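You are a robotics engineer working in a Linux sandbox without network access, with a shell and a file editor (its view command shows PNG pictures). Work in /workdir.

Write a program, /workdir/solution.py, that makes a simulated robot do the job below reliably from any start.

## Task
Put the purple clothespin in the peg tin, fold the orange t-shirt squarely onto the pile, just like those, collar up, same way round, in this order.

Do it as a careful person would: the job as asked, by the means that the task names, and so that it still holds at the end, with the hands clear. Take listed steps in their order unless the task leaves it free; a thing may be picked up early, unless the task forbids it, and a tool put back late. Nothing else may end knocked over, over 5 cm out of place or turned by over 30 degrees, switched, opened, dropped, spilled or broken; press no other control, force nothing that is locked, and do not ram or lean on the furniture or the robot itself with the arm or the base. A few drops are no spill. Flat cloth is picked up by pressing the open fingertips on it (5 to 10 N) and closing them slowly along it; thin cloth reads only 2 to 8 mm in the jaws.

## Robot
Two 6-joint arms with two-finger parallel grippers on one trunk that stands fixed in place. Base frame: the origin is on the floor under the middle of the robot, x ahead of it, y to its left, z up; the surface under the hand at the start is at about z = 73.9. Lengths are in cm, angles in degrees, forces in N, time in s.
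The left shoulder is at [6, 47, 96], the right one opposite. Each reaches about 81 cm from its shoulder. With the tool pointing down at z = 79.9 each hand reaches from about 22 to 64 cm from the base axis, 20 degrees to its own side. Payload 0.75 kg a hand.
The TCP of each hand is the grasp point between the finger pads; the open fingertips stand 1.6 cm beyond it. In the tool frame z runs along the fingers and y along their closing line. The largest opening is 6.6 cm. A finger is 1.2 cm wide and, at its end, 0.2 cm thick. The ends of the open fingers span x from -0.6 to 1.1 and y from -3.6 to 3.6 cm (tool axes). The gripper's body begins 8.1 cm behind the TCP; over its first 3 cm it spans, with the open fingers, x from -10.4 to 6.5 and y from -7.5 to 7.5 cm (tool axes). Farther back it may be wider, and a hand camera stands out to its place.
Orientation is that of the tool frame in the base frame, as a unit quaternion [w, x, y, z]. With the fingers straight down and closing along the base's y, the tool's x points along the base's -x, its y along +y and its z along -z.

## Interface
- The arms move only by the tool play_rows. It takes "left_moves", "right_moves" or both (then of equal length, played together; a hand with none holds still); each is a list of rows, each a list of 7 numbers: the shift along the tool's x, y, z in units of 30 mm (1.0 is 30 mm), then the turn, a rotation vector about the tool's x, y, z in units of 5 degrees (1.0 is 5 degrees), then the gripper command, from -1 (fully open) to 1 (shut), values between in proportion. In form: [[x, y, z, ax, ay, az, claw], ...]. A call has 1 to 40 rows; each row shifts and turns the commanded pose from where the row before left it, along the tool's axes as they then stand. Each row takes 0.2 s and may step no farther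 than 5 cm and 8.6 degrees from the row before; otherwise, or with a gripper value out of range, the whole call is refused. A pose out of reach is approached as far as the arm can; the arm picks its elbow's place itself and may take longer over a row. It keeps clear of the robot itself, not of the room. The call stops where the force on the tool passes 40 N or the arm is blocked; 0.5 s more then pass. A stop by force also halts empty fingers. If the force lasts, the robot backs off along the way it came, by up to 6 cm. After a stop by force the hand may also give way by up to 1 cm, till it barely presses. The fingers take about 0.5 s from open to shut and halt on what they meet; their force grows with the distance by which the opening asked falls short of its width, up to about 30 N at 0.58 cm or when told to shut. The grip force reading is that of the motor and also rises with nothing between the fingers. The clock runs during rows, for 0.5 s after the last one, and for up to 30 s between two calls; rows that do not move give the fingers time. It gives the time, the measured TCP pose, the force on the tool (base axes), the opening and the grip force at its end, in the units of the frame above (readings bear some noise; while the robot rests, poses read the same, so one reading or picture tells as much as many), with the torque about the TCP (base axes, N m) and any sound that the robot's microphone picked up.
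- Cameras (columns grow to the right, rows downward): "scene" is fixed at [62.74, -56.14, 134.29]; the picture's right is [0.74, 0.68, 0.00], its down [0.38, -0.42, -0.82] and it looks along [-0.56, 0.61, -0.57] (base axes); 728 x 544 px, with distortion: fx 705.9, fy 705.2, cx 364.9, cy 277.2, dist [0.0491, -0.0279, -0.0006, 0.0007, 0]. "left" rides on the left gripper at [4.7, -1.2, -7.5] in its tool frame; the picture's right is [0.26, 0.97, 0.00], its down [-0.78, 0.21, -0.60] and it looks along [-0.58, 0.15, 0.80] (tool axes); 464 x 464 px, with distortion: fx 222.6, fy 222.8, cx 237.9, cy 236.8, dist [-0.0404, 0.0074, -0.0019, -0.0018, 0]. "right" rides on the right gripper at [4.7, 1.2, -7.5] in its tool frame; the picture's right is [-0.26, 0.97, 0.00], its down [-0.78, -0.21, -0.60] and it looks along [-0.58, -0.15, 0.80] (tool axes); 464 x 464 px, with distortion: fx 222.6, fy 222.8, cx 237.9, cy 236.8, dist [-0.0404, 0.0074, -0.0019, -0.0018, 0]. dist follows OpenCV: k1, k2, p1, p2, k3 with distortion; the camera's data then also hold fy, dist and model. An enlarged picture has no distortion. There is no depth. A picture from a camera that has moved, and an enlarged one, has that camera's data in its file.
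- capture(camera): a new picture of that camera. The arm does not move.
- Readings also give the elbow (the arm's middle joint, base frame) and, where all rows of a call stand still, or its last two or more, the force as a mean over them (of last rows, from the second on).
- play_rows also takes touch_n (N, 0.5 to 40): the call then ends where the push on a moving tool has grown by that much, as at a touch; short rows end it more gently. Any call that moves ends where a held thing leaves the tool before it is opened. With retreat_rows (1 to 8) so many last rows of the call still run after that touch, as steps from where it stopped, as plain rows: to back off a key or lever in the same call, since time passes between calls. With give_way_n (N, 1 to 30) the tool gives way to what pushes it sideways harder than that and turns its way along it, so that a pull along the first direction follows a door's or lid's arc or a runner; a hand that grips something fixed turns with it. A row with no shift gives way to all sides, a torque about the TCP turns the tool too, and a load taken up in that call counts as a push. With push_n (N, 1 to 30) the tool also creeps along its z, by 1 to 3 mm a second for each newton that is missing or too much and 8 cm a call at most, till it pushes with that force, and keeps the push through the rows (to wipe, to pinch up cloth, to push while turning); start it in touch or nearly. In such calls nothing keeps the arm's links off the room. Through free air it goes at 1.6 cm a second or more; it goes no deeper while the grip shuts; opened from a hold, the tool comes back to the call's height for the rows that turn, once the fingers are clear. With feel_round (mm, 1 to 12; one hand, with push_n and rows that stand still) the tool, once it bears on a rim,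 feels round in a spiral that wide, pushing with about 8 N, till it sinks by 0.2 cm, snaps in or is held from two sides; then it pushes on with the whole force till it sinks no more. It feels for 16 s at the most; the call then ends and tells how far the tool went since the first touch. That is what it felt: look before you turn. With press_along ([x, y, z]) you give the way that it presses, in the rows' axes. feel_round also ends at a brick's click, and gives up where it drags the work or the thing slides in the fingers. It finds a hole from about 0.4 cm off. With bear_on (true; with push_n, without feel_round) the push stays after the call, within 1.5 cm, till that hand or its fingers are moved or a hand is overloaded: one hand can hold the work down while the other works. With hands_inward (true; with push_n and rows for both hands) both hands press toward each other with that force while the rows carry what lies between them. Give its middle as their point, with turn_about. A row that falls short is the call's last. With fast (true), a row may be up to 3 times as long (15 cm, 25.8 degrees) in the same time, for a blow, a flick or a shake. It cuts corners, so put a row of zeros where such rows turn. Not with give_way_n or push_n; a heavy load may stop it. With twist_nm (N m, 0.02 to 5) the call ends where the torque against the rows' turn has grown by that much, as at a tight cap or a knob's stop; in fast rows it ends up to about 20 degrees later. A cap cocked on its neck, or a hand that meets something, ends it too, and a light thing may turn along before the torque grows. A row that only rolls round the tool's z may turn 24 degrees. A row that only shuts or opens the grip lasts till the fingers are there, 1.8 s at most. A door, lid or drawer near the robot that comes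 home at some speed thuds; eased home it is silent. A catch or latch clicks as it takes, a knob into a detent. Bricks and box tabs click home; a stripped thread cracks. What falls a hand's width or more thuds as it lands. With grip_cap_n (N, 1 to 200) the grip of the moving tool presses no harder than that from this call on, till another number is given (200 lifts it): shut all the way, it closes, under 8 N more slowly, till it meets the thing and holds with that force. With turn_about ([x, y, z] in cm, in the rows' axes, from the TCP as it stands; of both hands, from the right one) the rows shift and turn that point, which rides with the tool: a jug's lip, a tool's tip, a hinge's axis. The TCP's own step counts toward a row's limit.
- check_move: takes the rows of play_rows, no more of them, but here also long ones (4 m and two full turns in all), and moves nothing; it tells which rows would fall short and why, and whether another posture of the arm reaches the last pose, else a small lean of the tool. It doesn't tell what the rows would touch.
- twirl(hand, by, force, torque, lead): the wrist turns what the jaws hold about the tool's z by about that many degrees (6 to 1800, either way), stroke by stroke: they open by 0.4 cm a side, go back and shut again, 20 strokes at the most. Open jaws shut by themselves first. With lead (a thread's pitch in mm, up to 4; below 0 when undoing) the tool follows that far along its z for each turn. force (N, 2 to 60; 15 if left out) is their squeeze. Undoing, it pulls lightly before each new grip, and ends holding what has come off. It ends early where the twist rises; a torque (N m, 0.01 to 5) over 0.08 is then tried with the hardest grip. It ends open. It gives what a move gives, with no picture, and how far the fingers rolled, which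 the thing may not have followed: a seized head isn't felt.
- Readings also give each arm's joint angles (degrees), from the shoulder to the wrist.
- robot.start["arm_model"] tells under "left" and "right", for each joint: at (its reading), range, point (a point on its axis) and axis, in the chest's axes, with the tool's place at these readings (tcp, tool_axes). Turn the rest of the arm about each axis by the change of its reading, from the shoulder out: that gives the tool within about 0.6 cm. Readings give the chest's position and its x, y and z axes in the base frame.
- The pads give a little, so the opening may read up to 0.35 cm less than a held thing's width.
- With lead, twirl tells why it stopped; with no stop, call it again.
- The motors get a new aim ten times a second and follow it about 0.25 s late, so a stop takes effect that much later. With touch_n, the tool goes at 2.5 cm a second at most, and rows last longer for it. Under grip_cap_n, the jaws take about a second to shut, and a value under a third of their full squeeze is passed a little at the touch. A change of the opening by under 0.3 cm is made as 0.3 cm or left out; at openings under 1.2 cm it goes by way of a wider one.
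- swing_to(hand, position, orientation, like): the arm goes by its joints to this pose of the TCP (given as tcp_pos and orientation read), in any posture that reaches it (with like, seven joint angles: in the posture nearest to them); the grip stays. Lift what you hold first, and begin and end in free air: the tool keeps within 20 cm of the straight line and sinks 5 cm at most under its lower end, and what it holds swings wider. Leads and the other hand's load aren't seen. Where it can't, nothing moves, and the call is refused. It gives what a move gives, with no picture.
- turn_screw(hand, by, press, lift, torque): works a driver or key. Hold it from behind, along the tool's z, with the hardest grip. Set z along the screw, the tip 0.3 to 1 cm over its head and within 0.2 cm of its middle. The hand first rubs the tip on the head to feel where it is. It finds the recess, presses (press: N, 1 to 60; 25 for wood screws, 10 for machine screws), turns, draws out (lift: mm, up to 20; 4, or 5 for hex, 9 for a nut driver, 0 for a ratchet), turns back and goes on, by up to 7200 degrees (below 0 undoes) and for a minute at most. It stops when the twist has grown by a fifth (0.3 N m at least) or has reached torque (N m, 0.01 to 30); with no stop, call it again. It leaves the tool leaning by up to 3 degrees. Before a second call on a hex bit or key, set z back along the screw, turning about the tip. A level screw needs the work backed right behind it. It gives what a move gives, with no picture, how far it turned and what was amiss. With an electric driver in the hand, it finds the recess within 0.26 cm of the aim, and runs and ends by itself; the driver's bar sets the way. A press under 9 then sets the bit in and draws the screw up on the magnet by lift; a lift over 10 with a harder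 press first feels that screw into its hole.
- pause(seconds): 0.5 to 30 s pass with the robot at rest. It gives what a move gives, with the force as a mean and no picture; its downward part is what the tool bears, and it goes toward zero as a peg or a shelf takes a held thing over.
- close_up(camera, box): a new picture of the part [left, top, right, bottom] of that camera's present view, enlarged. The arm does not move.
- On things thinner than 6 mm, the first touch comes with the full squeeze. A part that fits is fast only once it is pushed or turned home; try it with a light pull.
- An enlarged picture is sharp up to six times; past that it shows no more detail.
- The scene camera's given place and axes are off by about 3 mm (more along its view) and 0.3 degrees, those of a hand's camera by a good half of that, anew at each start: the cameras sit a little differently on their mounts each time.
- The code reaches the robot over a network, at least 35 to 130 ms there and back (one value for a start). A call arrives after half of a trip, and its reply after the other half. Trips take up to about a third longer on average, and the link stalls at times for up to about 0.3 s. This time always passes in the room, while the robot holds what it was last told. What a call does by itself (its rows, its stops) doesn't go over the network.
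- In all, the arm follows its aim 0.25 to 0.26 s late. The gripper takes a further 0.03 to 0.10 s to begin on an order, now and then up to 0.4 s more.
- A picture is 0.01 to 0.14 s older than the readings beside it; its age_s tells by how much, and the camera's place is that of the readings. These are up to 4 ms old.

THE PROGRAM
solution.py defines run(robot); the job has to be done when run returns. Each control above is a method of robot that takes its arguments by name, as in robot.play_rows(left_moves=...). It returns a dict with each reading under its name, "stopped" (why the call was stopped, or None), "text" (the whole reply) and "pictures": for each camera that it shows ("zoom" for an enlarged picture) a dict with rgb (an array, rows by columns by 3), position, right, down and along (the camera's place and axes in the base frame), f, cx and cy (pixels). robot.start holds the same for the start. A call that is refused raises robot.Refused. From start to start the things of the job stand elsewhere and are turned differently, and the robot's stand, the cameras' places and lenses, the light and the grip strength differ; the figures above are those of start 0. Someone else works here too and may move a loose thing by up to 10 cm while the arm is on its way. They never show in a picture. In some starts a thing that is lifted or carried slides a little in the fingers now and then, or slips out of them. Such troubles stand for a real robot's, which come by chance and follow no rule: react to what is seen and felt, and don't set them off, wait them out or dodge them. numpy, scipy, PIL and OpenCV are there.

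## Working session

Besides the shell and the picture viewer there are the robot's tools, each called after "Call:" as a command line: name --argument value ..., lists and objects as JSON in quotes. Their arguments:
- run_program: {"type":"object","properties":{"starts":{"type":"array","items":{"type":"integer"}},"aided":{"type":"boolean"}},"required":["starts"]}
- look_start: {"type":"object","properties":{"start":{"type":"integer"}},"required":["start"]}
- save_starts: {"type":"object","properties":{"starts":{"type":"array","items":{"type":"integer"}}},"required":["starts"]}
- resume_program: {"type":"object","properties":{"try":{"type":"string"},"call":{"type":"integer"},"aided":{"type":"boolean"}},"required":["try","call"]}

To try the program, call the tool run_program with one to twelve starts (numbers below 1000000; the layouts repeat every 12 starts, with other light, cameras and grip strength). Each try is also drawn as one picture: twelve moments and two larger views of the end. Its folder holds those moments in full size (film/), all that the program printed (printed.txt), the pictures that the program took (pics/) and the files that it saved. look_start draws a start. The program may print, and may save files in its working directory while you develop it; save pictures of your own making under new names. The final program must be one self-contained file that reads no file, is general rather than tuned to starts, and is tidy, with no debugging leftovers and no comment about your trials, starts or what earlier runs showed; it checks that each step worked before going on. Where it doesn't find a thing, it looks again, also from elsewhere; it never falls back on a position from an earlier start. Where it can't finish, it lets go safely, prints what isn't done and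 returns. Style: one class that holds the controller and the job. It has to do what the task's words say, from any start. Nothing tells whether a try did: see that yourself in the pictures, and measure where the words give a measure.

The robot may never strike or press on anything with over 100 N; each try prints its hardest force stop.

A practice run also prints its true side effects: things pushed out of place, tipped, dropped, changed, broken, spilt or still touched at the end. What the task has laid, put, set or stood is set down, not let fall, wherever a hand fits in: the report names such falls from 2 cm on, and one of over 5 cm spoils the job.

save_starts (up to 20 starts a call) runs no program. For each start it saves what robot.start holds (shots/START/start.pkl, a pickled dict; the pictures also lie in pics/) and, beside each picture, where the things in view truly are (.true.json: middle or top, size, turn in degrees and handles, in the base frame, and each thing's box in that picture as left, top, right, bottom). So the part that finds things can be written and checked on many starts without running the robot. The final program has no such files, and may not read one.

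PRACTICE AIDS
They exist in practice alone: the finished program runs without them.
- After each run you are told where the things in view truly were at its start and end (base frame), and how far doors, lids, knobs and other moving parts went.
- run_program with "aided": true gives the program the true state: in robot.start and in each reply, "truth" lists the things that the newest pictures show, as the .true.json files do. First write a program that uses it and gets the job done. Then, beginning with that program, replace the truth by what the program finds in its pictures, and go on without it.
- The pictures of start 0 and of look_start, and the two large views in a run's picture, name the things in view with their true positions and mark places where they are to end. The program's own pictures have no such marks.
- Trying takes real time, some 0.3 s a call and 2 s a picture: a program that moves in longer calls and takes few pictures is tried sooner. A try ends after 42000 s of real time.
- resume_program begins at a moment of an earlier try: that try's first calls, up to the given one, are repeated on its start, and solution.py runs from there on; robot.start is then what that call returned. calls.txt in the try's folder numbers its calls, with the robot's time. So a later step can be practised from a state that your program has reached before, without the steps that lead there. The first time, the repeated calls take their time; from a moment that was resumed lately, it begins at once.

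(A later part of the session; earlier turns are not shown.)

View /workdir/pics/a.png

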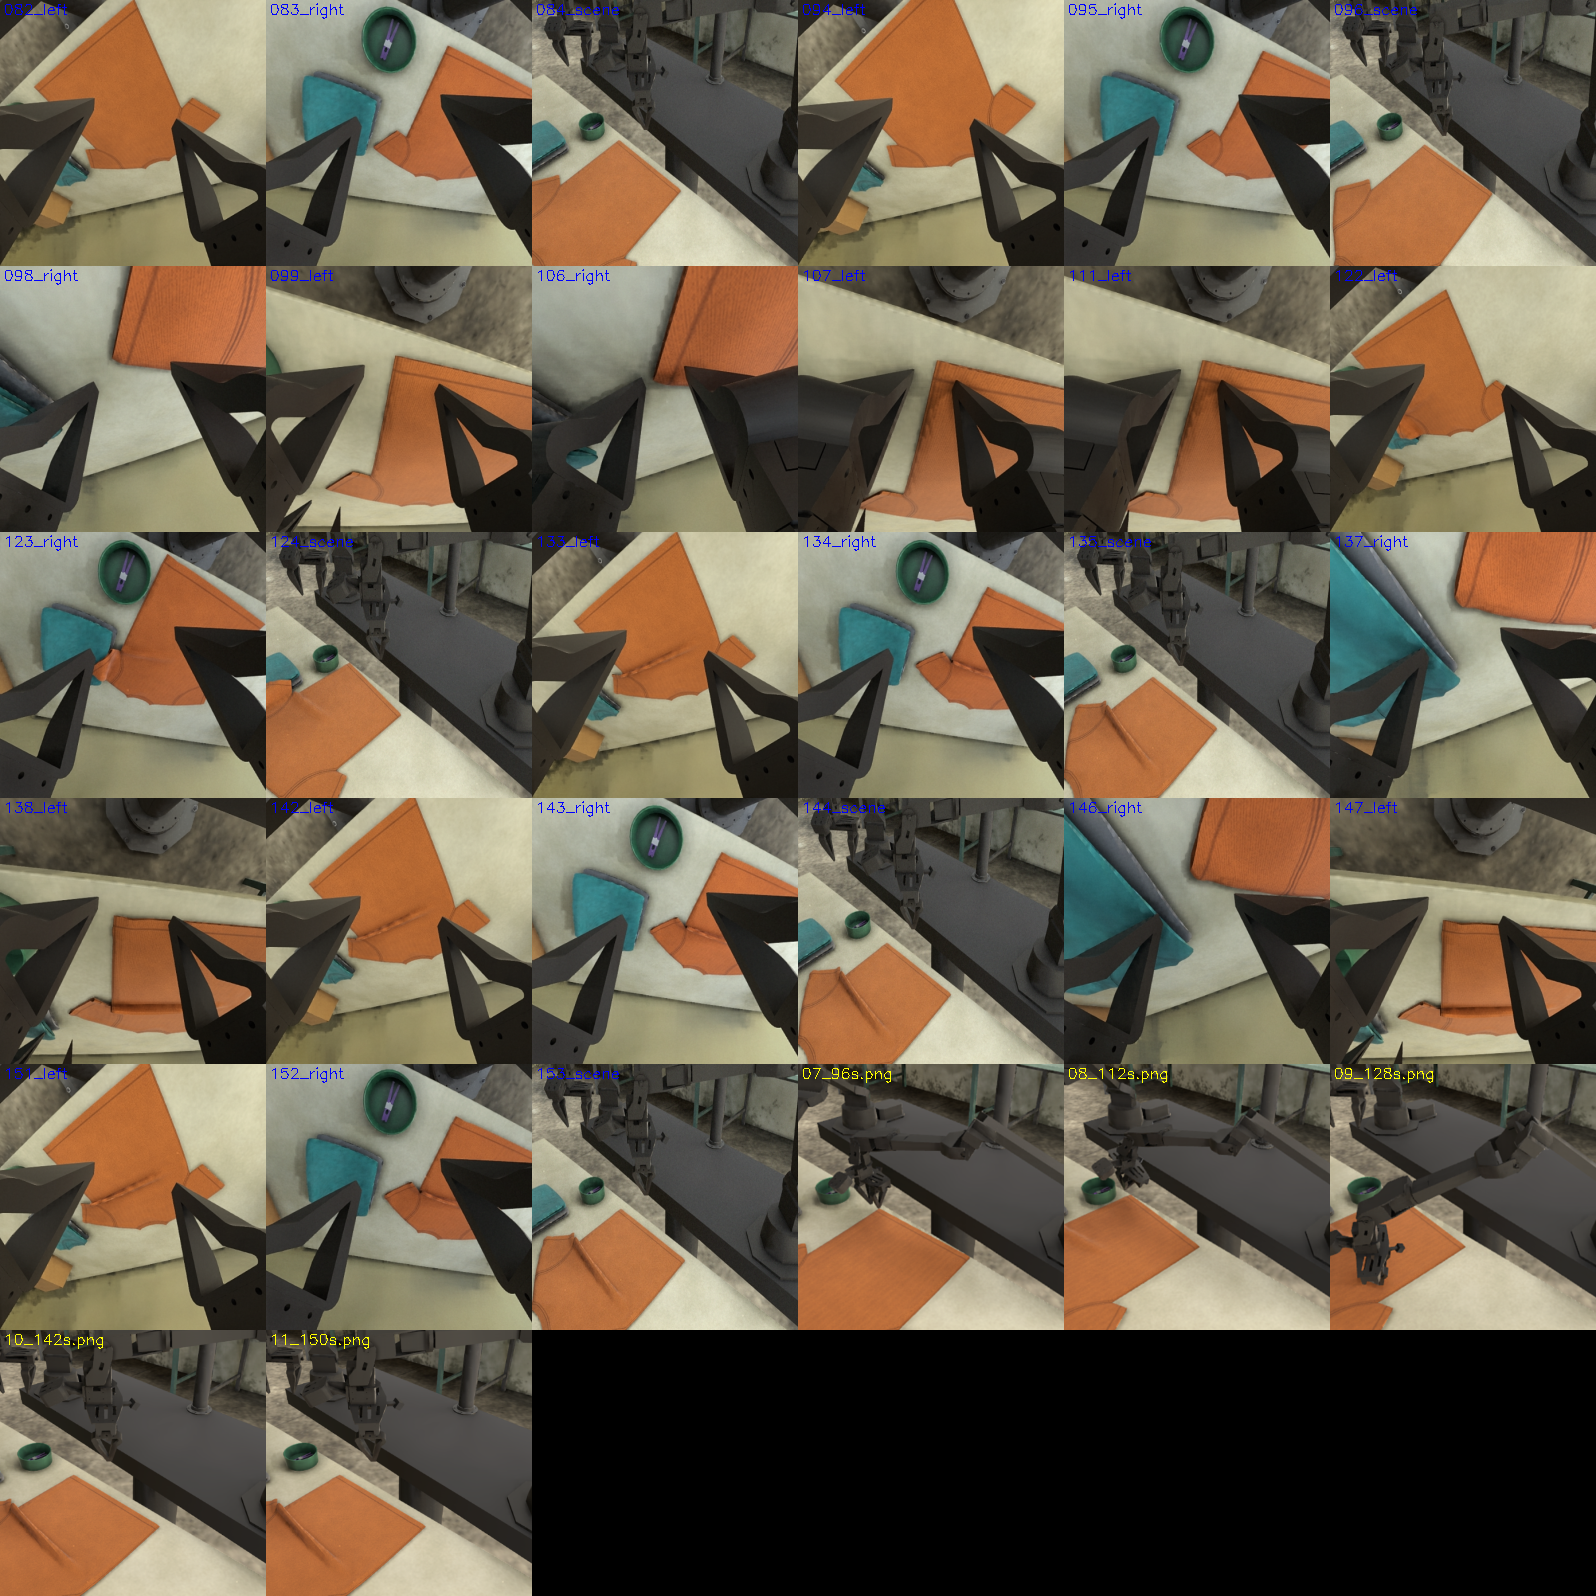

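```bash
cd /workdir && md5sum solution.py && wc -l solution.py src/*.py && ls runs | tail -15
```

```text
05660f970b47c1e4f5049c815e3efc14  solution.py
  1043 solution.py
   291 src/a_head.py
   311 src/b_ctl.py
   441 src/c_job.py
  1043 src/core.py
    61 src/d_dev.py
    12 src/mk.py
    10 src/x_chk.py
    13 src/x_dry.py
    14 src/x_look.py
    17 src/x_snap.py
    25 src/x_t.py
  3281 total
063_start444130
063_start64809
063_start774065
064_start183601
064_start249607
064_start314410
064_start36005
064_start407402
064_start577208
064_start622803
064_start690009
064_start751204
064_start868806
064_start923411
064_start95004
```

```bash
cd /workdir && cat src/c_job.py
```

```text
    # ------------------------------------------------------------ folding

    def see_pile(self):
        hand = HAND[-self.free]
        for _ in range(3):
            views = [self.look_down(hand, self.pile, 24)]
            found = patches(views[0], "pile", self.table + PILE_HEIGHT, 100, 700)
            points = found[0] if found else self.find("pile", PILE_HEIGHT, 100, 700)
            middle, _, yaw = cv2.minAreaRect(points[:, :2].astype(np.float32))
            guess = [*middle, wrapped(yaw, 90), PILE_LENGTH, PILE_WIDTH]
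            views.append(self.look_down(hand, guess, 13))
            self.pile, _, covered, _ = fit(views, "pile", packet_outline, guess, [3, 3, 10, .3, .3],
                                           [self.table + PILE_HEIGHT - 1], 4)
            if covered > .6:
                return
        raise RuntimeError("the pile cannot be made out")

    def see_flat_shirt(self):
        """Find the spread shirt; its known outline also shows how the hand cameras squint."""
        views = self.survey()
        found = [patch for view in views for patch in patches(view, "shirt", self.table, 300, 3000)[:1]]
        if not found:
            found = [self.find("shirt", 0, 300, 3000)]
            views = [self.view(camera) for camera in (*SIDE, "scene")]
        middle = np.percentile(np.vstack(found), [2, 98], axis=0).mean(0)
        self.shirt, errors, covered, _ = fit(views, "shirt", shirt_outline, [middle[0] - 22, middle[1], 0],
                                             [8, 8, 15], [self.table + .2])
        if covered < .5:
            raise RuntimeError("the t-shirt does not lie spread out")
        for hand, error in zip(SIDE, errors):
            arm = Rotation.from_euler("z", azimuth(hand, self.tip(hand)), degrees=True)
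            self.squint[hand] = self.squint.get(hand, 0) + arm.inv().apply(error)

    def see_shirt(self, guess, views):
        """Update the shirt's shape; False if it does not lie folded as the guess has it."""
        spread = [4, 4, 8] + [1e-3, .8, .8] * (len(guess) // 3 - 1)
        self.shirt, _, covered, beyond = fit(views, "shirt", shirt_outline, guess, spread,
                                             [self.table + .5], least_x=0 if len(guess) == 3 else 26)
        return covered > .72 and beyond < .08 and np.all(abs(self.shirt[3:].reshape(-1, 3)[:, 1:] - 7.5) < 4.5)

    def drag(self, middle, shift, lead=0., yaw=None):
        """Draw cloth along under one fingertip, set down by lead ahead of middle."""
        shift = np.r_[shift[:2], 0.]
        way = shift / np.linalg.norm(shift)
        start = middle + lead * way
        hand = HAND[1 if (start + shift / 2)[1] > 0 else -1]
        farthest = max(start, start + shift, key=lambda p: np.linalg.norm(p - SHOULDER[hand]))
        turn = reaching(hand, farthest, tool(-40 * SIDE[hand] if yaw is None else yaw), 2)
        self.approach({hand: [(start + 6 * UP, turn, 2.2), (start + 1.8 * UP,)]})
        self.press([hand])
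        end = self.aim[hand][0] * UP + self.tip(hand) * LEVEL + shift + 1.6 * way
        self.move({hand: [(end,)]}, step=1.2, **self.pushing([hand], 3))

    def slide(self, shift, u, lead=0.):
        """Draw the whole shirt along by shift."""
        goal = self.shirt[:2] + shift
        for _ in range(3):
            before = self.shirt
            self.drag(self.at(before, u, 0), goal - before[:2], lead)
            views = self.survey()
            if not (self.see_shirt(np.r_[goal, before[2:]], views) or self.see_shirt(before, views)):
                break
            if np.linalg.norm(goal - self.shirt[:2]) < 3.5:
                return
        raise RuntimeError("the t-shirt could not be slid into reach")

    def pinch(self, grips, outline, gap):
        """Pinch up the cloth; each hand's grip is (landmark, edge point, outward heading, turn, overhang).

        Gives the height at which each hand felt the table, or None if the edge was gone or not caught.
        """
        shift = {hand: np.zeros(3) for hand in grips}

        def stop(hand, height):
            _, edge, out, turn, overhang = grips[hand]
            turn = reaching(hand, edge + shift[hand] * LEVEL - 1.5 * heading(out), turn, 1.7 * deeper)
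            across = turn.apply([0, 1, 0])
            across *= np.sign(across @ heading(out))
            return edge + shift[hand] + (overhang - deeper) * heading(out) - across * gap / 2 + height * UP, turn

        def look(hand, search):
            landmark, edge, out = grips[hand][:3]
            seen, matches = landmark_shift(self.picture(hand), outline + shift[hand], landmark + shift[hand], search)
            shift[hand] += heading(out) * (seen @ heading(out)) if landmark is edge else seen
            return matches

        empty = list(grips)
        for deeper in (0., .6, 1.):
            self.approach({h: [(*stop(h, 7), 6.), stop(h, 3)] for h in empty}, grip_cap_n=200)
            if not all([look(hand, 6) for hand in empty]) and not deeper:
                return None
            astray = empty
            for _ in range(3):
                self.move({h: [(*stop(h, 1.5), gap)] for h in astray})
                self.settle({h: stop(h, 1.5)[0] for h in astray}, LEVEL)
                self.press(astray, 6)
                for hand in astray:
                    shift[hand][2] += self.tip(hand)[2] - stop(hand, 0)[0][2]
                    look(hand, 1.5)
                misses = {h: self.tip(h) - stop(h, 0)[0] for h in astray}
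                astray = [h for h, miss in misses.items()
                          if abs(miss @ heading(grips[h][2])) > .6 or np.linalg.norm(miss) > 1.1]
                if not astray:
                    break
            self.play({h: [(*self.aim[h], 0.)] * 2 for h in empty}, **self.pushing(empty, 6))
            self.move({h: [(self.tip(h) + 2.4 * UP,)] for h in empty}, step=1)
            empty = [h for h in grips if not self.holds(h)]
            if not empty:
                return {hand: shift[hand][2] for hand in grips}
            gap += .5
        self.let_go({hand: 1.5 * heading(grips[hand][2]) for hand in grips}, 2.5)
        return None

    def lay_side_over(self, side, goal, lifts):
        """Take that side's sleeve and hem, draw the shirt to goal and turn the side in."""
        shirt, out = self.shirt, self.shirt[2] + 90 * side
        sleeve, hem = HAND[side], HAND[-side]
        held = {sleeve: (33.6, 24.8, 14.4, lifts[0]), hem: (2.2, 14.4, 5.35, lifts[1])}

        def upright(hand, tip, yaw):
            return tool(yaw, 15 if hand == sleeve else min(9 - base_lean(tip), 0), yaw)

        def grip(hand, landmark, u, v, tilt):
            edge, inner = self.at(shirt, u, v * side), self.at(shirt, u, (v - 1) * side)
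            error = self.hand_error(hand, edge) @ heading(out + 90)
            turn = leaned(upright(hand, edge, shirt[2]), tilt - error, out + 180)
            turn = reaching(hand, inner, turn, .7, shirt[2] if hand == sleeve else None)
            outer_finger_low = error - np.degrees(turn.apply(UP) @ heading(out)) > 1.7
            return self.at(shirt, landmark[0], landmark[1] * side), edge, out, turn, .7 if outer_finger_low else -.3

        def stop(hand, pose, v, height):
            tip = self.at(pose, held[hand][0], v * side, height + felt[hand])
            return tip, reaching(hand, tip, upright(hand, tip, pose[2]), 1.2)

        def drawn(hand, share):
            _, v, _, lift = held[hand]
            return stop(hand, shirt[:3] + share * (goal - shirt[:3]), v - .115 * lift**1.5, lift)

        def swung(hand, angle):
            _, v, radius, _ = held[hand]
            across, up, _ = radius * heading(angle)
            return stop(hand, goal, v - radius + across, 1.5 + .8 * up)

        felt = self.pinch({sleeve: grip(sleeve, FLAT_SIDE[3], 34, 25.3, 10),
                           hem: grip(hem, FLAT_SIDE[0], 1.8, 16.65, 3.3)}, shirt_outline(shirt), 3.3)
        if felt is None:
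            return
        if self.carry({h: [drawn(h, share) for share in np.linspace(0, 1, 6)] for h in held}):
            self.settle({h: drawn(h, 1)[0] for h in held}, tries=1)
            angles = range(60 if lifts[1] < 5 else 90, 181, 15)
            if self.carry({h: [swung(h, angle) for angle in angles] for h in held}, angles.index(150)):
                self.settle({h: swung(h, 180)[0] for h in held})
                self.let_go({h: -2.8 * side * heading(goal[2] + 90) for h in held})
                return
            self.move({h: [swung(h, angle) for angle in (45, 0)] for h in held}, step=2.5)
        self.move({h: [(self.aim[h][0] * LEVEL + (self.table + 2) * UP + heading(out),)] for h in held}, step=2)
        self.let_go({h: 2 * heading(out) for h in held}, 2.)

    def fold_side(self, side, goal, lifts):
        """Fold one side in. The far hand reaches its hem corner only with the shirt off centre."""
        for _ in range(3):
            flat = len(self.shirt) == 3
            corner = placed(self.shirt, np.multiply(FLAT_SIDE[0], side))[:2]
            shift = [np.clip(corner[0], 24, 26), side * (6.7 if flat else 9.2)] - corner
            if (np.linalg.norm(shift) > 2) if flat else (shift[1] * side < -3):
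                self.slide(shift, *((23.3, 13) if flat else (20, 0)))
            before = self.shirt
            self.lay_side_over(side, goal, lifts)
            views = self.survey()
            if self.see_shirt(np.r_[goal, before[3:], side, 8.3, 9.3], views):
                return
            if not (self.see_shirt(before, views) or self.see_shirt(np.r_[goal, before[3:]], views)):
                break
        raise RuntimeError("a side of the t-shirt does not lie folded in")

    def room_beside(self, *outlines):
        """How far the nearest of these lies from the middle line, on the pile's side."""
        return -(np.vstack(outlines)[:, 1] * self.free).max()

    def fold_first_side(self):
        self.pile = np.r_[self.find("pile", PILE_HEIGHT, 100, 700).mean(0)[:2], 0.]
        self.free = 1 if self.pile[1] < 0 else -1
        self.see_flat_shirt()
        self.see_pile()
        self.see_flat_shirt()
        room = self.room_beside(tin_outline(self.tin[:2]), packet_outline(self.pile))
        goal = np.array([25, -self.free * np.clip(room - 10, 6.5, 9), 0])
        self.fold_side(-self.free, goal, (8.3, 3.6) if room > 26 else (12.5, 8.))

    def fold_second_side(self):
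        neck = np.clip(LEANING_ROOM + 1.5 - self.room_beside(packet_outline(self.pile)), 1, 7)
        hem = 1.1 + .4 * neck
        goal = np.array([19.4, self.free * hem, self.free * np.degrees((neck - hem) / NECK)])
        self.fold_side(self.free, goal, (8.3, 3.6))

    def see_packet(self, guess, views):
        """Update the folded shirt's shape; False if it is not a tidy oblong."""
        self.packet, _, covered, beyond = fit(views, "shirt", packet_outline, guess, [4, 4, 15, 1.5, 1.5],
                                              self.table + PACKET_EDGE)
        return covered > .45 and beyond < .08 and np.all(abs(self.packet[3:] - self.pile[3:]) < 4)

    def lay_collar_over(self):
        """Take both shoulders, draw the hem clear of the robot, and roll them back low onto it."""
        shirt, yaw, slant = self.shirt, self.shirt[2], 38.

        def turned(hand, progress, tilt):
            side, out = SIDE[hand], slant * (1 - 2 * progress)
            return leaned(tool(yaw + side * (out + 90), 32, yaw + side * (out - 90)), tilt, yaw + side * out + 180)

        def stop(hand, u, height, progress, tilt=0., v=0.):
            tip = self.at(shirt, u, v + SIDE[hand] * span / 2, height + felt[hand])
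            return tip, reaching(hand, tip, turned(hand, progress, tilt))

        def ways(*stops):
            return {hand: [stop(hand, *s) for s in stops] for hand in SIDE}

        def grip(hand):
            side, width = SIDE[hand], np.clip(widths[hand][1], 8.3, 10.5)
            edge = self.at(shirt, 46.2 - .38 * width, (width - .6) * side)
            turn = reaching(hand, edge - heading(yaw), turned(hand, 0, 8), 1.2)
            return self.at(shirt, 43.3, (width - 1.6) * side), edge, yaw + slant * side, turn, .7

        widths = {HAND[round(side)]: widths for side, *widths in shirt[3:].reshape(-1, 3)}
        felt = self.pinch({hand: grip(hand) for hand in SIDE}, shirt_outline(shirt), 4.)
        if felt is None:
            return None
        span = np.linalg.norm(self.tip("left") - self.tip("right"))
        u = 31 - shirt[0]
        self.shirt = drawn = np.r_[placed(shirt, (u, 0))[:2], shirt[2:]]
        self.move(ways((42, 4, 0), (u + 37.5, 12.3, 0)), step=2.5, rest=1)
        if not (self.holds(*SIDE) and self.carry(ways((u + 34, 6.5, .2), (u + 25, 6, .5), (u + 15, 6.5, .8, -8),
                                                      (u + 7, 9.5, 1, -10)), 3)):
            self.move(ways((u + 37, 2, 0)), step=2.5)
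            self.let_go({h: 1.5 * heading(yaw + slant * s) for h, s in SIDE.items()}, 2.)
            return None
        corners = {h: self.at(drawn, 0, s * widths[h][0], .4) for h, s in SIDE.items()}
        hem = np.mean([corner + landmark_shift(self.picture(h), shirt_outline(drawn), corner, 6)[0]
                       for h, corner in corners.items()], 0) - self.at(shirt, 0, 0)
        u, v = hem @ heading(yaw) - 3.8, hem @ heading(yaw + 90) - .5 * self.free
        self.carry(ways((u + 3.2, 9.5, 1, -12, v), (u + 1.2, 5.5, 1, -15, v), (u, 2.2, 1, -18, v)), 0)
        self.settle({h: stop(h, u, 2.2, 1, -18, v)[0] for h in SIDE})
        self.let_go({h: 2.4 * heading(yaw + (190 - slant) * s) for h, s in SIDE.items()}, 1.6)
        return np.r_[placed(shirt, (u + 9, v))[:2], yaw + 180, PILE_LENGTH, 18.3]

    def fold_in_half(self):
        """The shoulders must lie in reach, and so far aside that the leaning gripper clears the pile."""
        aside = LEANING_ROOM - self.room_beside(packet_outline(self.pile))
        for farthest in (65.3, 63.5, 63.5):
            neck = placed(self.shirt, (NECK, 0))[:2]
            if neck[0] + .7 * abs(neck[1]) > farthest or neck[1] * self.free < aside:
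                y = self.free * max(np.clip(neck[1] * self.free, -3, 3), aside + 1)
                self.slide([farthest - 2 - .7 * abs(y), y] - neck, 21)
            guess = self.lay_collar_over()
            views = self.survey()
            if guess is not None and self.see_packet(guess, views):
                return
            if not self.see_shirt(self.shirt, views):
                break
        raise RuntimeError("the t-shirt does not lie folded in half")

    # ------------------------------------------------------------ onto the pile

    def tow_round(self, x, yaw):
        """Pinch the fold and tow the packet through a U-turn; it follows like a trailer."""
        free, hand, packet, trail = self.free, HAND[self.free], self.packet, 15.5
        fold, course = self.at(packet, -packet[3] / 2, 0), wrapped(packet[2] + 180 - 90 * free) + 90 * free
        turn = reaching(hand, fold, leaned(tool(course - 90 * free), 8, course + 180))
        felt = self.pinch({hand: (fold, fold, course, turn, 1.4)}, packet_outline(packet), 4.6)
        if felt is None:
            return packet
        axle = self.tip(hand) * LEVEL - trail * heading(course) + (self.table + 3) * UP
        track = [(axle, course)]
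        if course * free < 45 and x + 5 - axle[0] > 6:
            bend = free * np.interp(free * axle[1], [0, 5], [45, 22])
            goal = axle + (x + 5 - axle[0]) * np.array([1, bend / 100, 0])
            track += zip(*curve(axle, course, goal, bend, 7))
        courses = np.linspace(track[-1][1], yaw + 180 * free, 18)
        for course in courses[1:]:
            track.append((track[-1][0] + 2 * np.radians(abs(courses[1] - courses[0])) * heading(course), course))
        self.move({hand: [(a + trail * heading(c), tool(c - 90 * free)) for a, c in track]}, step=3)
        course = angle_of(self.aim[hand][1].apply([-1, 0, 0])) + 90 * free
        middle = self.tip(hand) - 9 * heading(course)
        self.let_go({hand: 2 * heading(course)}, 2.)
        return np.r_[middle[:2], wrapped(course + 180), packet[3:]]

    def turn_packet(self):
        """Turn the packet the pile's way round and leave it where an easy arc leads to the pile."""
        self.see_pile()
        x = np.clip(placed(self.pile, (0, 22 * self.free))[0] - 4, 40, 47)
        bearing = angle_of(self.pile[:2] - [x, 12 * self.free]) + 90 * self.free
        yaw = np.clip(2 * bearing - self.pile[2] + 16 * self.free, -15, 15)
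        for _ in range(5):
            if np.linalg.norm((self.at(self.packet, -self.packet[3] / 2, 0) - SHOULDER[HAND[self.free]])[:2]) < 65.2:
                guess = self.tow_round(x, yaw)
            else:
                guess = np.r_[36, -.5 * self.free, self.packet[2:]]
                self.drag(self.at(self.packet, 0, 0, 1), guess[:2] - self.packet[:2], 5)
            if not self.see_packet(guess, self.survey()):
                break
            if abs(wrapped(self.packet[2] - yaw)) < 35:
                return
        raise RuntimeError("the folded t-shirt could not be turned round")

    def scoop(self, hand, edge, yaw, depth):
        """Slide one finger under the packet's side and clamp all its layers."""
        inward, gap = heading(yaw - 90 * SIDE[hand]), 6.
        turn = reaching(hand, edge + (depth + 3) * inward + 2 * UP, tool(yaw, 40, angle_of(inward)), 1., yaw)
        across = turn.apply([0, 1, 0])
        across *= np.sign(across[2])
        tip = edge - 2 * inward + across * gap / 2
        self.approach({hand: [(tip + 7 * UP, turn, gap), (tip + 1.8 * UP,)]})
        self.settle({hand: tip}, LEVEL)
        self.press([hand], 4)
        self.move({hand: [(self.aim[hand][0] + (depth + 2.5) * inward,)]}, step=.8, **self.pushing([hand], 3))
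        tip, turn = self.aim[hand]
        self.play({hand: [(tip - .42 * (gap - g) * across, turn, g) for g in (4.5, 3, 1.5, 0, 0)]})
        if self.holds(hand, width=.55):
            return True
        self.let_go({hand: -(depth + 2) * inward}, 3.)
        return False

    def track_to_pile(self, hand, goal):
        """The hand's places and the packet's yaws that bring it up square, in reach and clear of the tin."""
        start, trail = self.tip(hand) * LEVEL, 14.

        def track(crab, straight):
            first, last = self.packet[2] - crab, self.pile[2] - crab
            axles, courses = curve(start - trail * heading(first), first,
                                   goal - (trail + straight) * heading(last), last, 16)
            bend = [(axle + trail * heading(course), course + crab) for axle, course in zip(axles, courses)]
            return bend + [(goal - left * heading(last), last + crab)
                           for left in (9.5, 6.5, 4.5, 2.4, 1.2, 0) if left < straight]

        def cost(choice):
            stops = track(*choice)
            reach = max(np.linalg.norm((tip - SHOULDER[hand])[:2]) for tip, _ in stops[6:])
            corners = np.array([placed([*tip[:2], yaw], (-14, v * self.free)) for tip, yaw in stops for v in (-3, 14)])
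            room = outside(corners, tin_outline(self.tin[:2])).min()
            return max(reach - 68, 0) + max(1.8 - room, 0) + .05 * abs(choice[0]) - .2 * choice[1]

        longest = min(12, np.linalg.norm(goal - start) / 2)
        return track(*min(((crab * self.free, share * longest) for crab in range(85, 98, 4)
                           for share in (1, .8, .6)), key=cost))

    def tow_onto_pile(self, hand):
        """Tow the clamped packet to the pile, raise its front over the edge and lay it down."""
        free, packet = self.free, self.packet
        offset = self.tip(hand) - self.at(packet, 0, 0)
        offset = np.array([offset @ heading(packet[2]) + .2, offset @ heading(packet[2] + 90) - .6 * free])
        goal, way = placed(self.pile, offset), []
        for tip, yaw in self.track_to_pile(hand, goal):
            front = placed([*tip[:2], yaw], [(u, -3 * free) for u in np.linspace(-14, 10, 7)])
            height = min(np.interp(outside(front, packet_outline(self.pile)).min(), [-3, 0, 5], [12.6, 11.5, 2.8]),
                         np.interp(np.linalg.norm(tip - goal), [0, 2.5, 6.5], [5.6, 9, 12.6]))
            way.append((tip + (self.table + height) * UP, tool(yaw, 20 if height < 4 else 3, yaw + 90 * free)))
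        if self.carry({hand: way}):
            self.settle({hand: way[-1][0]}, tries=1)
        tip, turn = self.aim[hand]
        yaw = angle_of(turn.apply([-1, 0, 0]))
        out = heading(yaw - 90 * free)
        self.packet = np.r_[placed([*tip[:2], yaw], -offset)[:2], yaw, packet[3:]]
        self.move({hand: [(tip + (gap - 1) / 2 * out, None, gap) for gap in (2, 3.5, 5)]
                   + [(tip + 2 * out + 7 * UP,)]}, step=1.2)

    def stack_packet(self):
        hand = HAND[-self.free]
        self.park(HAND[self.free])
        for _ in range(4):
            if np.linalg.norm(self.packet[:2] - self.pile[:2]) < 9:
                return
            if not self.see_packet(self.packet, [self.look_down(hand, self.packet, height) for height in (22, 11)]):
                break
            edge = self.at(self.packet, self.packet[3] / 2 - 8.3, -self.free * self.packet[4] / 2)
            edge[2] += PILE_HEIGHT * (outside(edge[None], packet_outline(self.pile))[0] < 2)
            if self.scoop(hand, edge, self.packet[2], 2.8):
                self.tow_onto_pile(hand)
        raise RuntimeError("the folded t-shirt could not be carried onto the pile")

    def see_corners(self, hand):
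        """The stacked shirt's corners, and how far within the pile's each lies, lengthwise and across."""
        pile = self.pile
        wanted = packet_outline(pile)[[0, 1, -2, -1]] - .5 * heading(pile[2])
        views = [self.look_down(hand, pile, height) for height in (15, 24)]
        shape, _, covered, beyond = fit(views, "shirt", skewed_outline, wanted[:, :2].ravel(), [3] * 8,
                                        self.table + PILE_HEIGHT + PACKET_EDGE)
        if covered < .45 or beyond > .08:
            raise RuntimeError("the t-shirt does not lie folded on the pile")
        corners = skewed_outline(shape)[[0, 1, -2, -1]]
        return corners, (wanted - corners) @ np.c_[heading(pile[2]), heading(pile[2] + 90)] * CORNERS

    def square_up(self):
        """Pat down what was gripped, then draw out whichever corner lies farthest in."""
        hand, yaw = HAND[-self.free], self.pile[2]
        self.move({hand: [(self.at(self.pile, u, -6 * self.free, PILE_HEIGHT + height), tool(yaw), 2.5)
                          for u in (2.5, 6, -2) for height in (7, .8, .8, 6.5)]}, step=1.6)
        corners, gaps = self.see_corners(hand)
        for worthwhile in (1, 1.2, 1.4, 1.6, 1.8):
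            pulls = np.maximum(gaps - np.c_[gaps[[1, 0, 3, 2], 0], gaps[::-1, 1]], 0) / 2
            pulls[:, 0] = np.maximum(pulls[:, 0], gaps[:, 0] - [1.5, .6, .6, 1.5])    # slack goes to the collar
            worst = np.linalg.norm(pulls, axis=1).argmax()
            if np.linalg.norm(pulls[worst]) < worthwhile:
                break
            spot = self.at([*corners[worst, :2], yaw], *-3 * CORNERS[worst], PILE_HEIGHT + 1)
            self.drag(spot, placed((0, 0, yaw), pulls[worst] * CORNERS[worst]), yaw=yaw + 20 * self.free)
            corners, gaps = self.see_corners(hand)
        if gaps.min() < -2 or gaps.max() > 3:
            raise RuntimeError("the t-shirt does not lie square on the pile")

    # ------------------------------------------------------------ the job

    def give_up(self):
        """Set down whatever is held and draw the hands clear."""
        for hand in SIDE:
            self.aim[hand] = self.pose(hand)
            if self.gap[hand] == 0 and self.holds(hand):
                self.press([hand])
                self.move({hand: [(None, None, 3.)]}, rest=2)
        self.rise(SIDE, 16)

    def steps(self):
        return [("putting the clothespin in the tin", self.put_peg_away),
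                ("folding in the t-shirt's first side", self.fold_first_side),
                ("folding in its second side", self.fold_second_side),
                ("folding it in half", self.fold_in_half),
                ("turning it the pile's way round", self.turn_packet),
                ("laying it on the pile", self.stack_packet),
                ("making it smooth and square there", self.square_up)]

    def work(self):
        steps = self.steps()
        for number, (_, step) in enumerate(steps):
            try:
                step()
            except (RuntimeError, self.robot.Refused) as trouble:
                print(f"Stopped because {trouble}. Not done: " + "; ".join(name for name, _ in steps[number:]))
                self.give_up()
                return


def run(robot):
    Laundry(robot).work()
```

```bash
cd /workdir && cat src/a_head.py
```

```text
"""Put the purple clothespin in the peg tin, then fold the orange t-shirt onto the pile.

Lengths are in cm and angles in degrees. A hand's place is that of its fingertips. A flat
thing's pose is (x, y, yaw); in its own axes u runs towards the collar and v to the left.
"""
import cv2
import numpy as np
from scipy.optimize import least_squares
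from scipy.spatial.transform import Rotation

SIDE = {"left": 1, "right": -1}
HAND = {1: "left", -1: "right"}
SHOULDER = {hand: np.array([6., 47. * side, 96.]) for hand, side in SIDE.items()}
DOWN = Rotation.from_matrix(np.diag([-1., 1., -1.]))
UP = np.array([0., 0., 1.])
LEVEL = np.array([1., 1., 0.])
TIP = 1.6                                   # from the TCP to the fingertips
OPEN = 6.6
UPPER_ARM, FOREARM, WRIST = 30.6, 29.9, 21.6
FLAT_SIDE = [(0, 16.65), (26.5, 16.65), (24.9, 20.3), (34.4, 25.5), (40.8, 14)]
COLLAR = [(43.8, 6.6), (45, 5.3), (43.5, 0), (45, -5.3), (43.8, -6.6)]
NECK = 43.5                                 # from the hem to the back of the collar
PILE_LENGTH, PILE_WIDTH, PILE_HEIGHT = 21.4, 18.9, 4.1
PACKET_EDGE = np.array([.8, 1.8])           # heights at which a folded shirt's outline shows
CORNERS = np.array([(-1, 1), (1, 1), (1, -1), (-1, -1)])
TIN_RADIUS, TIN_HEIGHT = 5.15, 4.
LEANING_ROOM = 22.                          # what a gripper at a shoulder takes up beside the neck


# ---------------------------------------------------------------- geometry

def heading(angle):
    return np.array([np.cos(np.radians(angle)), np.sin(np.radians(angle)), 0.])


def angle_of(vector):
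    return np.degrees(np.arctan2(vector[1], vector[0]))


def wrapped(angle, period=360.):
    return (angle + period / 2) % period - period / 2


def placed(pose, points):
    """Points (u, v) of a flat thing in the base frame, at height 0."""
    axes = np.array([heading(pose[2]), heading(pose[2] + 90)])
    return np.asarray(points, float) @ axes + [pose[0], pose[1], 0.]


def pose_of(points):
    """The middle of the points and the heading of their long axis."""
    middle = points.mean(0)
    return np.r_[middle[:2], angle_of(np.linalg.svd(points - middle, full_matrices=False)[2][0])]


def shirt_outline(shape):
    """shape: the hem's pose, then a side and its half widths at hem and shoulder per fold."""
    sides = {1: FLAT_SIDE, -1: FLAT_SIDE}
    for side, at_hem, at_shoulder in np.reshape(shape[3:], (-1, 3)):
        sides[round(side)] = [(0, at_hem), (46.3 - .38 * at_shoulder, at_shoulder)]
    return placed(shape, sides[1] + COLLAR + [(u, -v) for u, v in sides[-1][::-1]])


def packet_outline(shape):
    """shape: the pose of a folded shirt's middle, its length up to the neck, and its width."""
    end, edge = shape[3] / 2, shape[4] / 2
    collar = [(u - NECK + end, v) for u, v in COLLAR]
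    return placed(shape, [(-end, edge), (end - .7, edge), *collar, (end - .7, -edge), (-end, -edge)])


def skewed_outline(shape):
    """shape: a folded shirt's corners, from the fold's left end round by the collar."""
    corners = np.c_[np.reshape(shape, (4, 2)), np.zeros(4)]
    top = *(corners[1, :2] + corners[2, :2]) / 2, angle_of(corners[1] - corners[2]) - 90
    return np.vstack([corners[:2], placed(top, np.subtract(COLLAR, (NECK - .7, 0))), corners[2:]])


def tin_outline(middle):
    return np.array([[*middle, 0.] + TIN_RADIUS * heading(a) for a in range(0, 360, 20)])


def outside(points, outline):
    """Level distance of the points from an outline, negative within it."""
    a = outline[:, :2]
    edge = np.roll(a, -1, 0) - a
    d = points[:, None, :2] - a
    along = np.clip((d * edge).sum(-1) / (edge * edge).sum(-1), 0, 1)
    distance = np.linalg.norm(d - along[..., None] * edge, axis=-1).min(1)
    spans = (d[..., 1] >= 0) != (d[..., 1] >= edge[:, 1])
    before = (d[..., 0] * edge[:, 1] < d[..., 1] * edge[:, 0]) == (edge[:, 1] > 0)
    return np.where((spans & before).sum(1) % 2, -distance, distance)


def curve(start, start_heading, end, end_heading, count):
    """Points and headings along a smooth curve between two level poses."""
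    t = np.linspace(0, 1, count + 1)[1:, None]
    chord = end - start
    a, b = (np.linalg.norm(chord) * heading(h) for h in (start_heading, end_heading))
    c2, c3 = 3 * chord - 2 * a - b, a + b - 2 * chord
    return start + a * t + c2 * t**2 + c3 * t**3, angle_of((a + 2 * c2 * t + 3 * c3 * t**2).T)


def leaned(turn, lean, toward):
    """The orientation with its fingers swung by lean toward that heading."""
    return Rotation.from_rotvec(np.radians(lean) * heading(toward - 90)) * turn


def tool(yaw=0., lean=0., toward=0.):
    """Fingers down, the camera looking along yaw and the jaws closing across it."""
    return leaned(Rotation.from_euler("z", yaw, degrees=True) * DOWN, lean, toward)


def azimuth(hand, tip):
    return angle_of(tip - SHOULDER[hand])


def spare_reach(hand, tip, turn):
    wrist = tip - WRIST * turn.apply(UP) - SHOULDER[hand]
    out, up = np.hypot(wrist[0], wrist[1]), wrist[2]
    lowest = np.radians(10.)
    if np.arctan2(up, out) > lowest:
        return UPPER_ARM + FOREARM - np.hypot(out, up)
    return FOREARM - np.hypot(max(out - UPPER_ARM * np.cos(lowest), 0), up - UPPER_ARM * np.sin(lowest))


def reaching(hand, tip, turn, spare=.6, toward=None):
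    """The orientation, leaned as far as the arm needs to get there, while that helps."""
    step = leaned(Rotation.identity(), .5, azimuth(hand, tip) if toward is None else toward)
    while spare_reach(hand, tip, turn) < min(spare, spare_reach(hand, tip, step * turn) - .01):
        turn = step * turn
    return turn


def base_lean(tip):
    """How far the fingers must point back for the gripper to clear the robot's base."""
    return np.clip((27. - tip[0]) * 5, 0, 28)


# ---------------------------------------------------------------- pictures

def lens(picture):
    matrix = np.array([[picture["f"], 0, picture["cx"]],
                       [0, picture.get("fy", picture["f"]), picture["cy"]], [0, 0, 1.]])
    return matrix, np.array(picture.get("dist", np.zeros(5)), float)


def axes_of(picture):
    return np.array([picture["right"], picture["down"], picture["along"]], float)


def sample(picture, image, points):
    """What the image shows at a grid of points; 0 where they are out of view."""
    local = (points - picture["position"]) @ axes_of(picture).T
    x, y = (local[..., i] / np.maximum(local[..., 2], 1e-3) for i in (0, 1))
    matrix, (k1, k2, p1, p2, k3) = lens(picture)
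    r = np.minimum(x * x + y * y, 3)
    gain = 1 + k1 * r + k2 * r**2 + k3 * r**3
    column = matrix[0, 0] * (x * gain + 2 * p1 * x * y + p2 * (r + 2 * x * x)) + matrix[0, 2]
    row = matrix[1, 1] * (y * gain + p1 * (r + 2 * y * y) + 2 * p2 * x * y) + matrix[1, 2]
    column, row = (np.where(r < 3, c, -9).astype(np.float32) for c in (column, row))
    return cv2.remap(image, column, row, cv2.INTER_LINEAR)


def table_grid(height, step):
    x, y = np.mgrid[18:78:step, -72:72:step]
    return np.dstack([x, y, np.full_like(x, height)])


def morphed(mask, operation, size):
    return cv2.morphologyEx(mask.astype(np.uint8), operation, np.ones((size, size), np.uint8))


def colour_masks(picture):
    """The picture's pixels sorted by their tint against that of the table."""
    logs = np.log(cv2.GaussianBlur(picture["rgb"].astype(np.float32), (0, 0), .8) + 6)
    seen = sample(picture, logs, table_grid(74., .5)).reshape(-1, 3)
    seen = seen[seen.min(1) > 1]
    if not len(seen):
        seen = logs.reshape(-1, 3)
    pale = seen.min(1)
    logs -= np.median(seen[pale > np.percentile(pale, 95) - .25], 0)
    red, blue, light = logs[..., 0] - logs[..., 1], logs[..., 2] - logs[..., 1], logs.max(-1)
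    strong = red[(red > .33) & (light > -.5)]
    orange = red > .68 * (np.median(strong) if len(strong) > 200 else .45)
    teal = blue > .25 * red + .07
    masks = {"shirt": (orange & (blue < 0) & (light > -1.1)) | ((blue < -.5) & (light > -.15)),
             "peg": (blue > .2) & (red > .03) & (light > -1.) | (blue > .34) & (red > .08),
             "tin": (red < -.13) & ~teal,
             "pile": (red < -.28) & teal,
             "dark": morphed((light < -.8) & (abs(red) < .17), cv2.MORPH_OPEN, 5),
             "plain": morphed((light > -.8) & (abs(red) < .15) & (abs(blue) < .2), cv2.MORPH_OPEN, 3)}
    return {name: mask.astype(np.uint8) for name, mask in masks.items()}


def patches(view, thing, height, least, most):
    """The thing's colour patches of that area in cm², largest first, as points at that height."""
    step = .2
    grid = table_grid(height, step)
    mask = sample(view, view[thing] * 255, grid) > 127
    count, labels = cv2.connectedComponents(morphed(mask, cv2.MORPH_DILATE, 13))
    found = [grid[mask & (labels == i)] for i in range(1, count)]
    return sorted((p for p in found if least <= len(p) * step**2 <= most), key=len, reverse=True)


def border_rays(view, thing):
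    """Rays through the thing's border, leaving out specks and where an arm or the frame cuts it."""
    contours, _ = cv2.findContours(morphed(view[thing], cv2.MORPH_OPEN, 3),
                                   cv2.RETR_EXTERNAL, cv2.CHAIN_APPROX_NONE)
    ground = view["plain"] | view["pile"] if thing == "shirt" else view["plain"]
    free = morphed(ground, cv2.MORPH_DILATE, 9) > morphed(view["dark"], cv2.MORPH_DILATE, 9)
    free[:3] = free[-3:] = free[:, :3] = free[:, -3:] = False
    speck = .06 * max(map(cv2.contourArea, contours), default=0)
    pixels = [p for c in contours if len(c) > 50 and cv2.contourArea(c) > speck for p in c[:, 0] if free[p[1], p[0]]]
    if not pixels:
        return np.zeros((0, 3))
    flat = cv2.undistortPoints(np.array(pixels, float)[:, None], *lens(view))[:, 0]
    rays = np.c_[flat, np.ones(len(flat))] @ axes_of(view)
    return rays[rays[:, 2] < -.2]


def hits(eye, rays, height):
    return eye + rays * ((height - eye[2]) / rays[:, 2:])


def fit(views, thing, outline, guess, spread, heights, window=13., least_x=0.):
    """Fit outline(shape) to the thing's border, allowing each camera its own small error.

    Gives the shape, each camera's angular error, the share of the outline that was seen,
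    and the share of the border that lies well outside the outline.
    """
    guess, size = np.array(guess, float), len(guess)
    borders = []
    for view in views:
        rays = border_rays(view, thing)
        points = hits(view["position"], rays, np.mean(heights))
        near = (abs(outside(points, outline(guess))) < window) & (points[:, 0] > least_x)
        _, spaced = np.unique(np.round(points[near, :2] / .8), axis=0, return_index=True)
        borders.append(rays[near][spaced])

    def seen(x):
        layers = [[] for _ in heights]
        for view, rays, error in zip(views, borders, x[size:].reshape(-1, 6)):
            turn = Rotation.from_rotvec(np.radians(error[:3])).as_matrix()
            eye = view["pivot"] + turn @ (view["position"] - view["pivot"]) + error[3:]
            for layer, height in zip(layers, heights):
                layer.append(hits(eye, rays @ turn.T, height))
        points = np.array([np.vstack(layer) for layer in layers])
        misses = np.array([outside(layer, outline(x[:size])) for layer in points])
        return points[misses.argmin(0), np.arange(points.shape[1])], misses.min(0)

    def residuals(x, scale):
        misses = seen(x)[1]
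        return np.r_[np.sign(misses) * scale * np.sqrt(np.log1p((misses / scale)**2)) / .6, (x - prior) / doubt]

    x = prior = np.r_[guess, np.zeros(6 * len(views))]
    doubt = np.concatenate([spread] + [np.repeat(view["doubt"], 3) for view in views])
    for scale in (4., .6):
        x = least_squares(residuals, x, args=(scale,), x_scale=doubt, max_nfev=20).x
    points, misses = seen(x)
    if len(points) < 8:
        return guess, np.zeros((len(views), 3)), 0., 0.
    corners = outline(x[:size])
    rim = np.vstack([np.linspace(a, b, int(np.linalg.norm(b - a)) + 1, endpoint=False)
                     for a, b in zip(corners, np.roll(corners, -1, 0))])
    covered = np.linalg.norm((rim[rim[:, 0] > least_x, None] - points)[..., :2], axis=-1).min(1) < 1.3
    return x[:size], x[size:].reshape(-1, 6)[:, :3], covered.mean(), (misses > 2.5).mean()


def landmark_shift(picture, outline, at, search, window=3.2, step=.1):
    """How far the cloth's outline round a landmark lies from its expected place, and whether it matches."""
    n, k = int((window + search) / step), int(window / step)
    a, b = np.mgrid[-n:n + 1, -n:n + 1] * step
    image = sample(picture, picture["rgb"], at + np.dstack([a, b, 0 * a]))
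    logs, light = np.log(image.astype(np.float32) + 6), image.max(-1)
    redness = cv2.GaussianBlur(logs[..., 0] - .7 * logs[..., 1] - .3 * logs[..., 2], (0, 0), 1)
    lit = light >= .5 * np.percentile(light, 90)
    low, high = np.percentile(redness[lit], [8, 92])
    cloth = (redness > low + max(.17, .45 * (high - low))) & (light > 45)
    label = np.where(cloth, 1., -1. * morphed(lit | cloth, cv2.MORPH_ERODE, 5)).astype(np.float32)
    disc = np.hypot(a, b)[n - k:n + k + 1, n - k:n + k + 1] <= window
    known = cv2.matchTemplate(abs(label), disc.astype(np.float32), cv2.TM_CCORR)
    scores = []
    for yaw in (0, -5, 5, -10, 10):
        corners = Rotation.from_euler("z", yaw, degrees=True).apply(outline - at)[:, 1::-1] / step + k
        inside = cv2.fillPoly(np.zeros(disc.shape, np.uint8), [np.round(corners * 16).astype(np.int32)], 1, shift=4)
        match = cv2.matchTemplate(label, ((inside * 2. - 1) * disc).astype(np.float32), cv2.TM_CCORR)
        scores.append((match - .85 * known) / disc.sum() - .001 * abs(yaw))
    best, i, j = np.unravel_index(np.argmax(scores - .003 * (a * a + b * b)[k:-k, k:-k]), np.shape(scores))
    shown = cloth[i:i + 2 * k + 1, j:j + 2 * k + 1][disc].mean()
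    return np.array([i - n + k, j - n + k, 0]) * step, scores[best][i, j] > .03 and shown > .04
```

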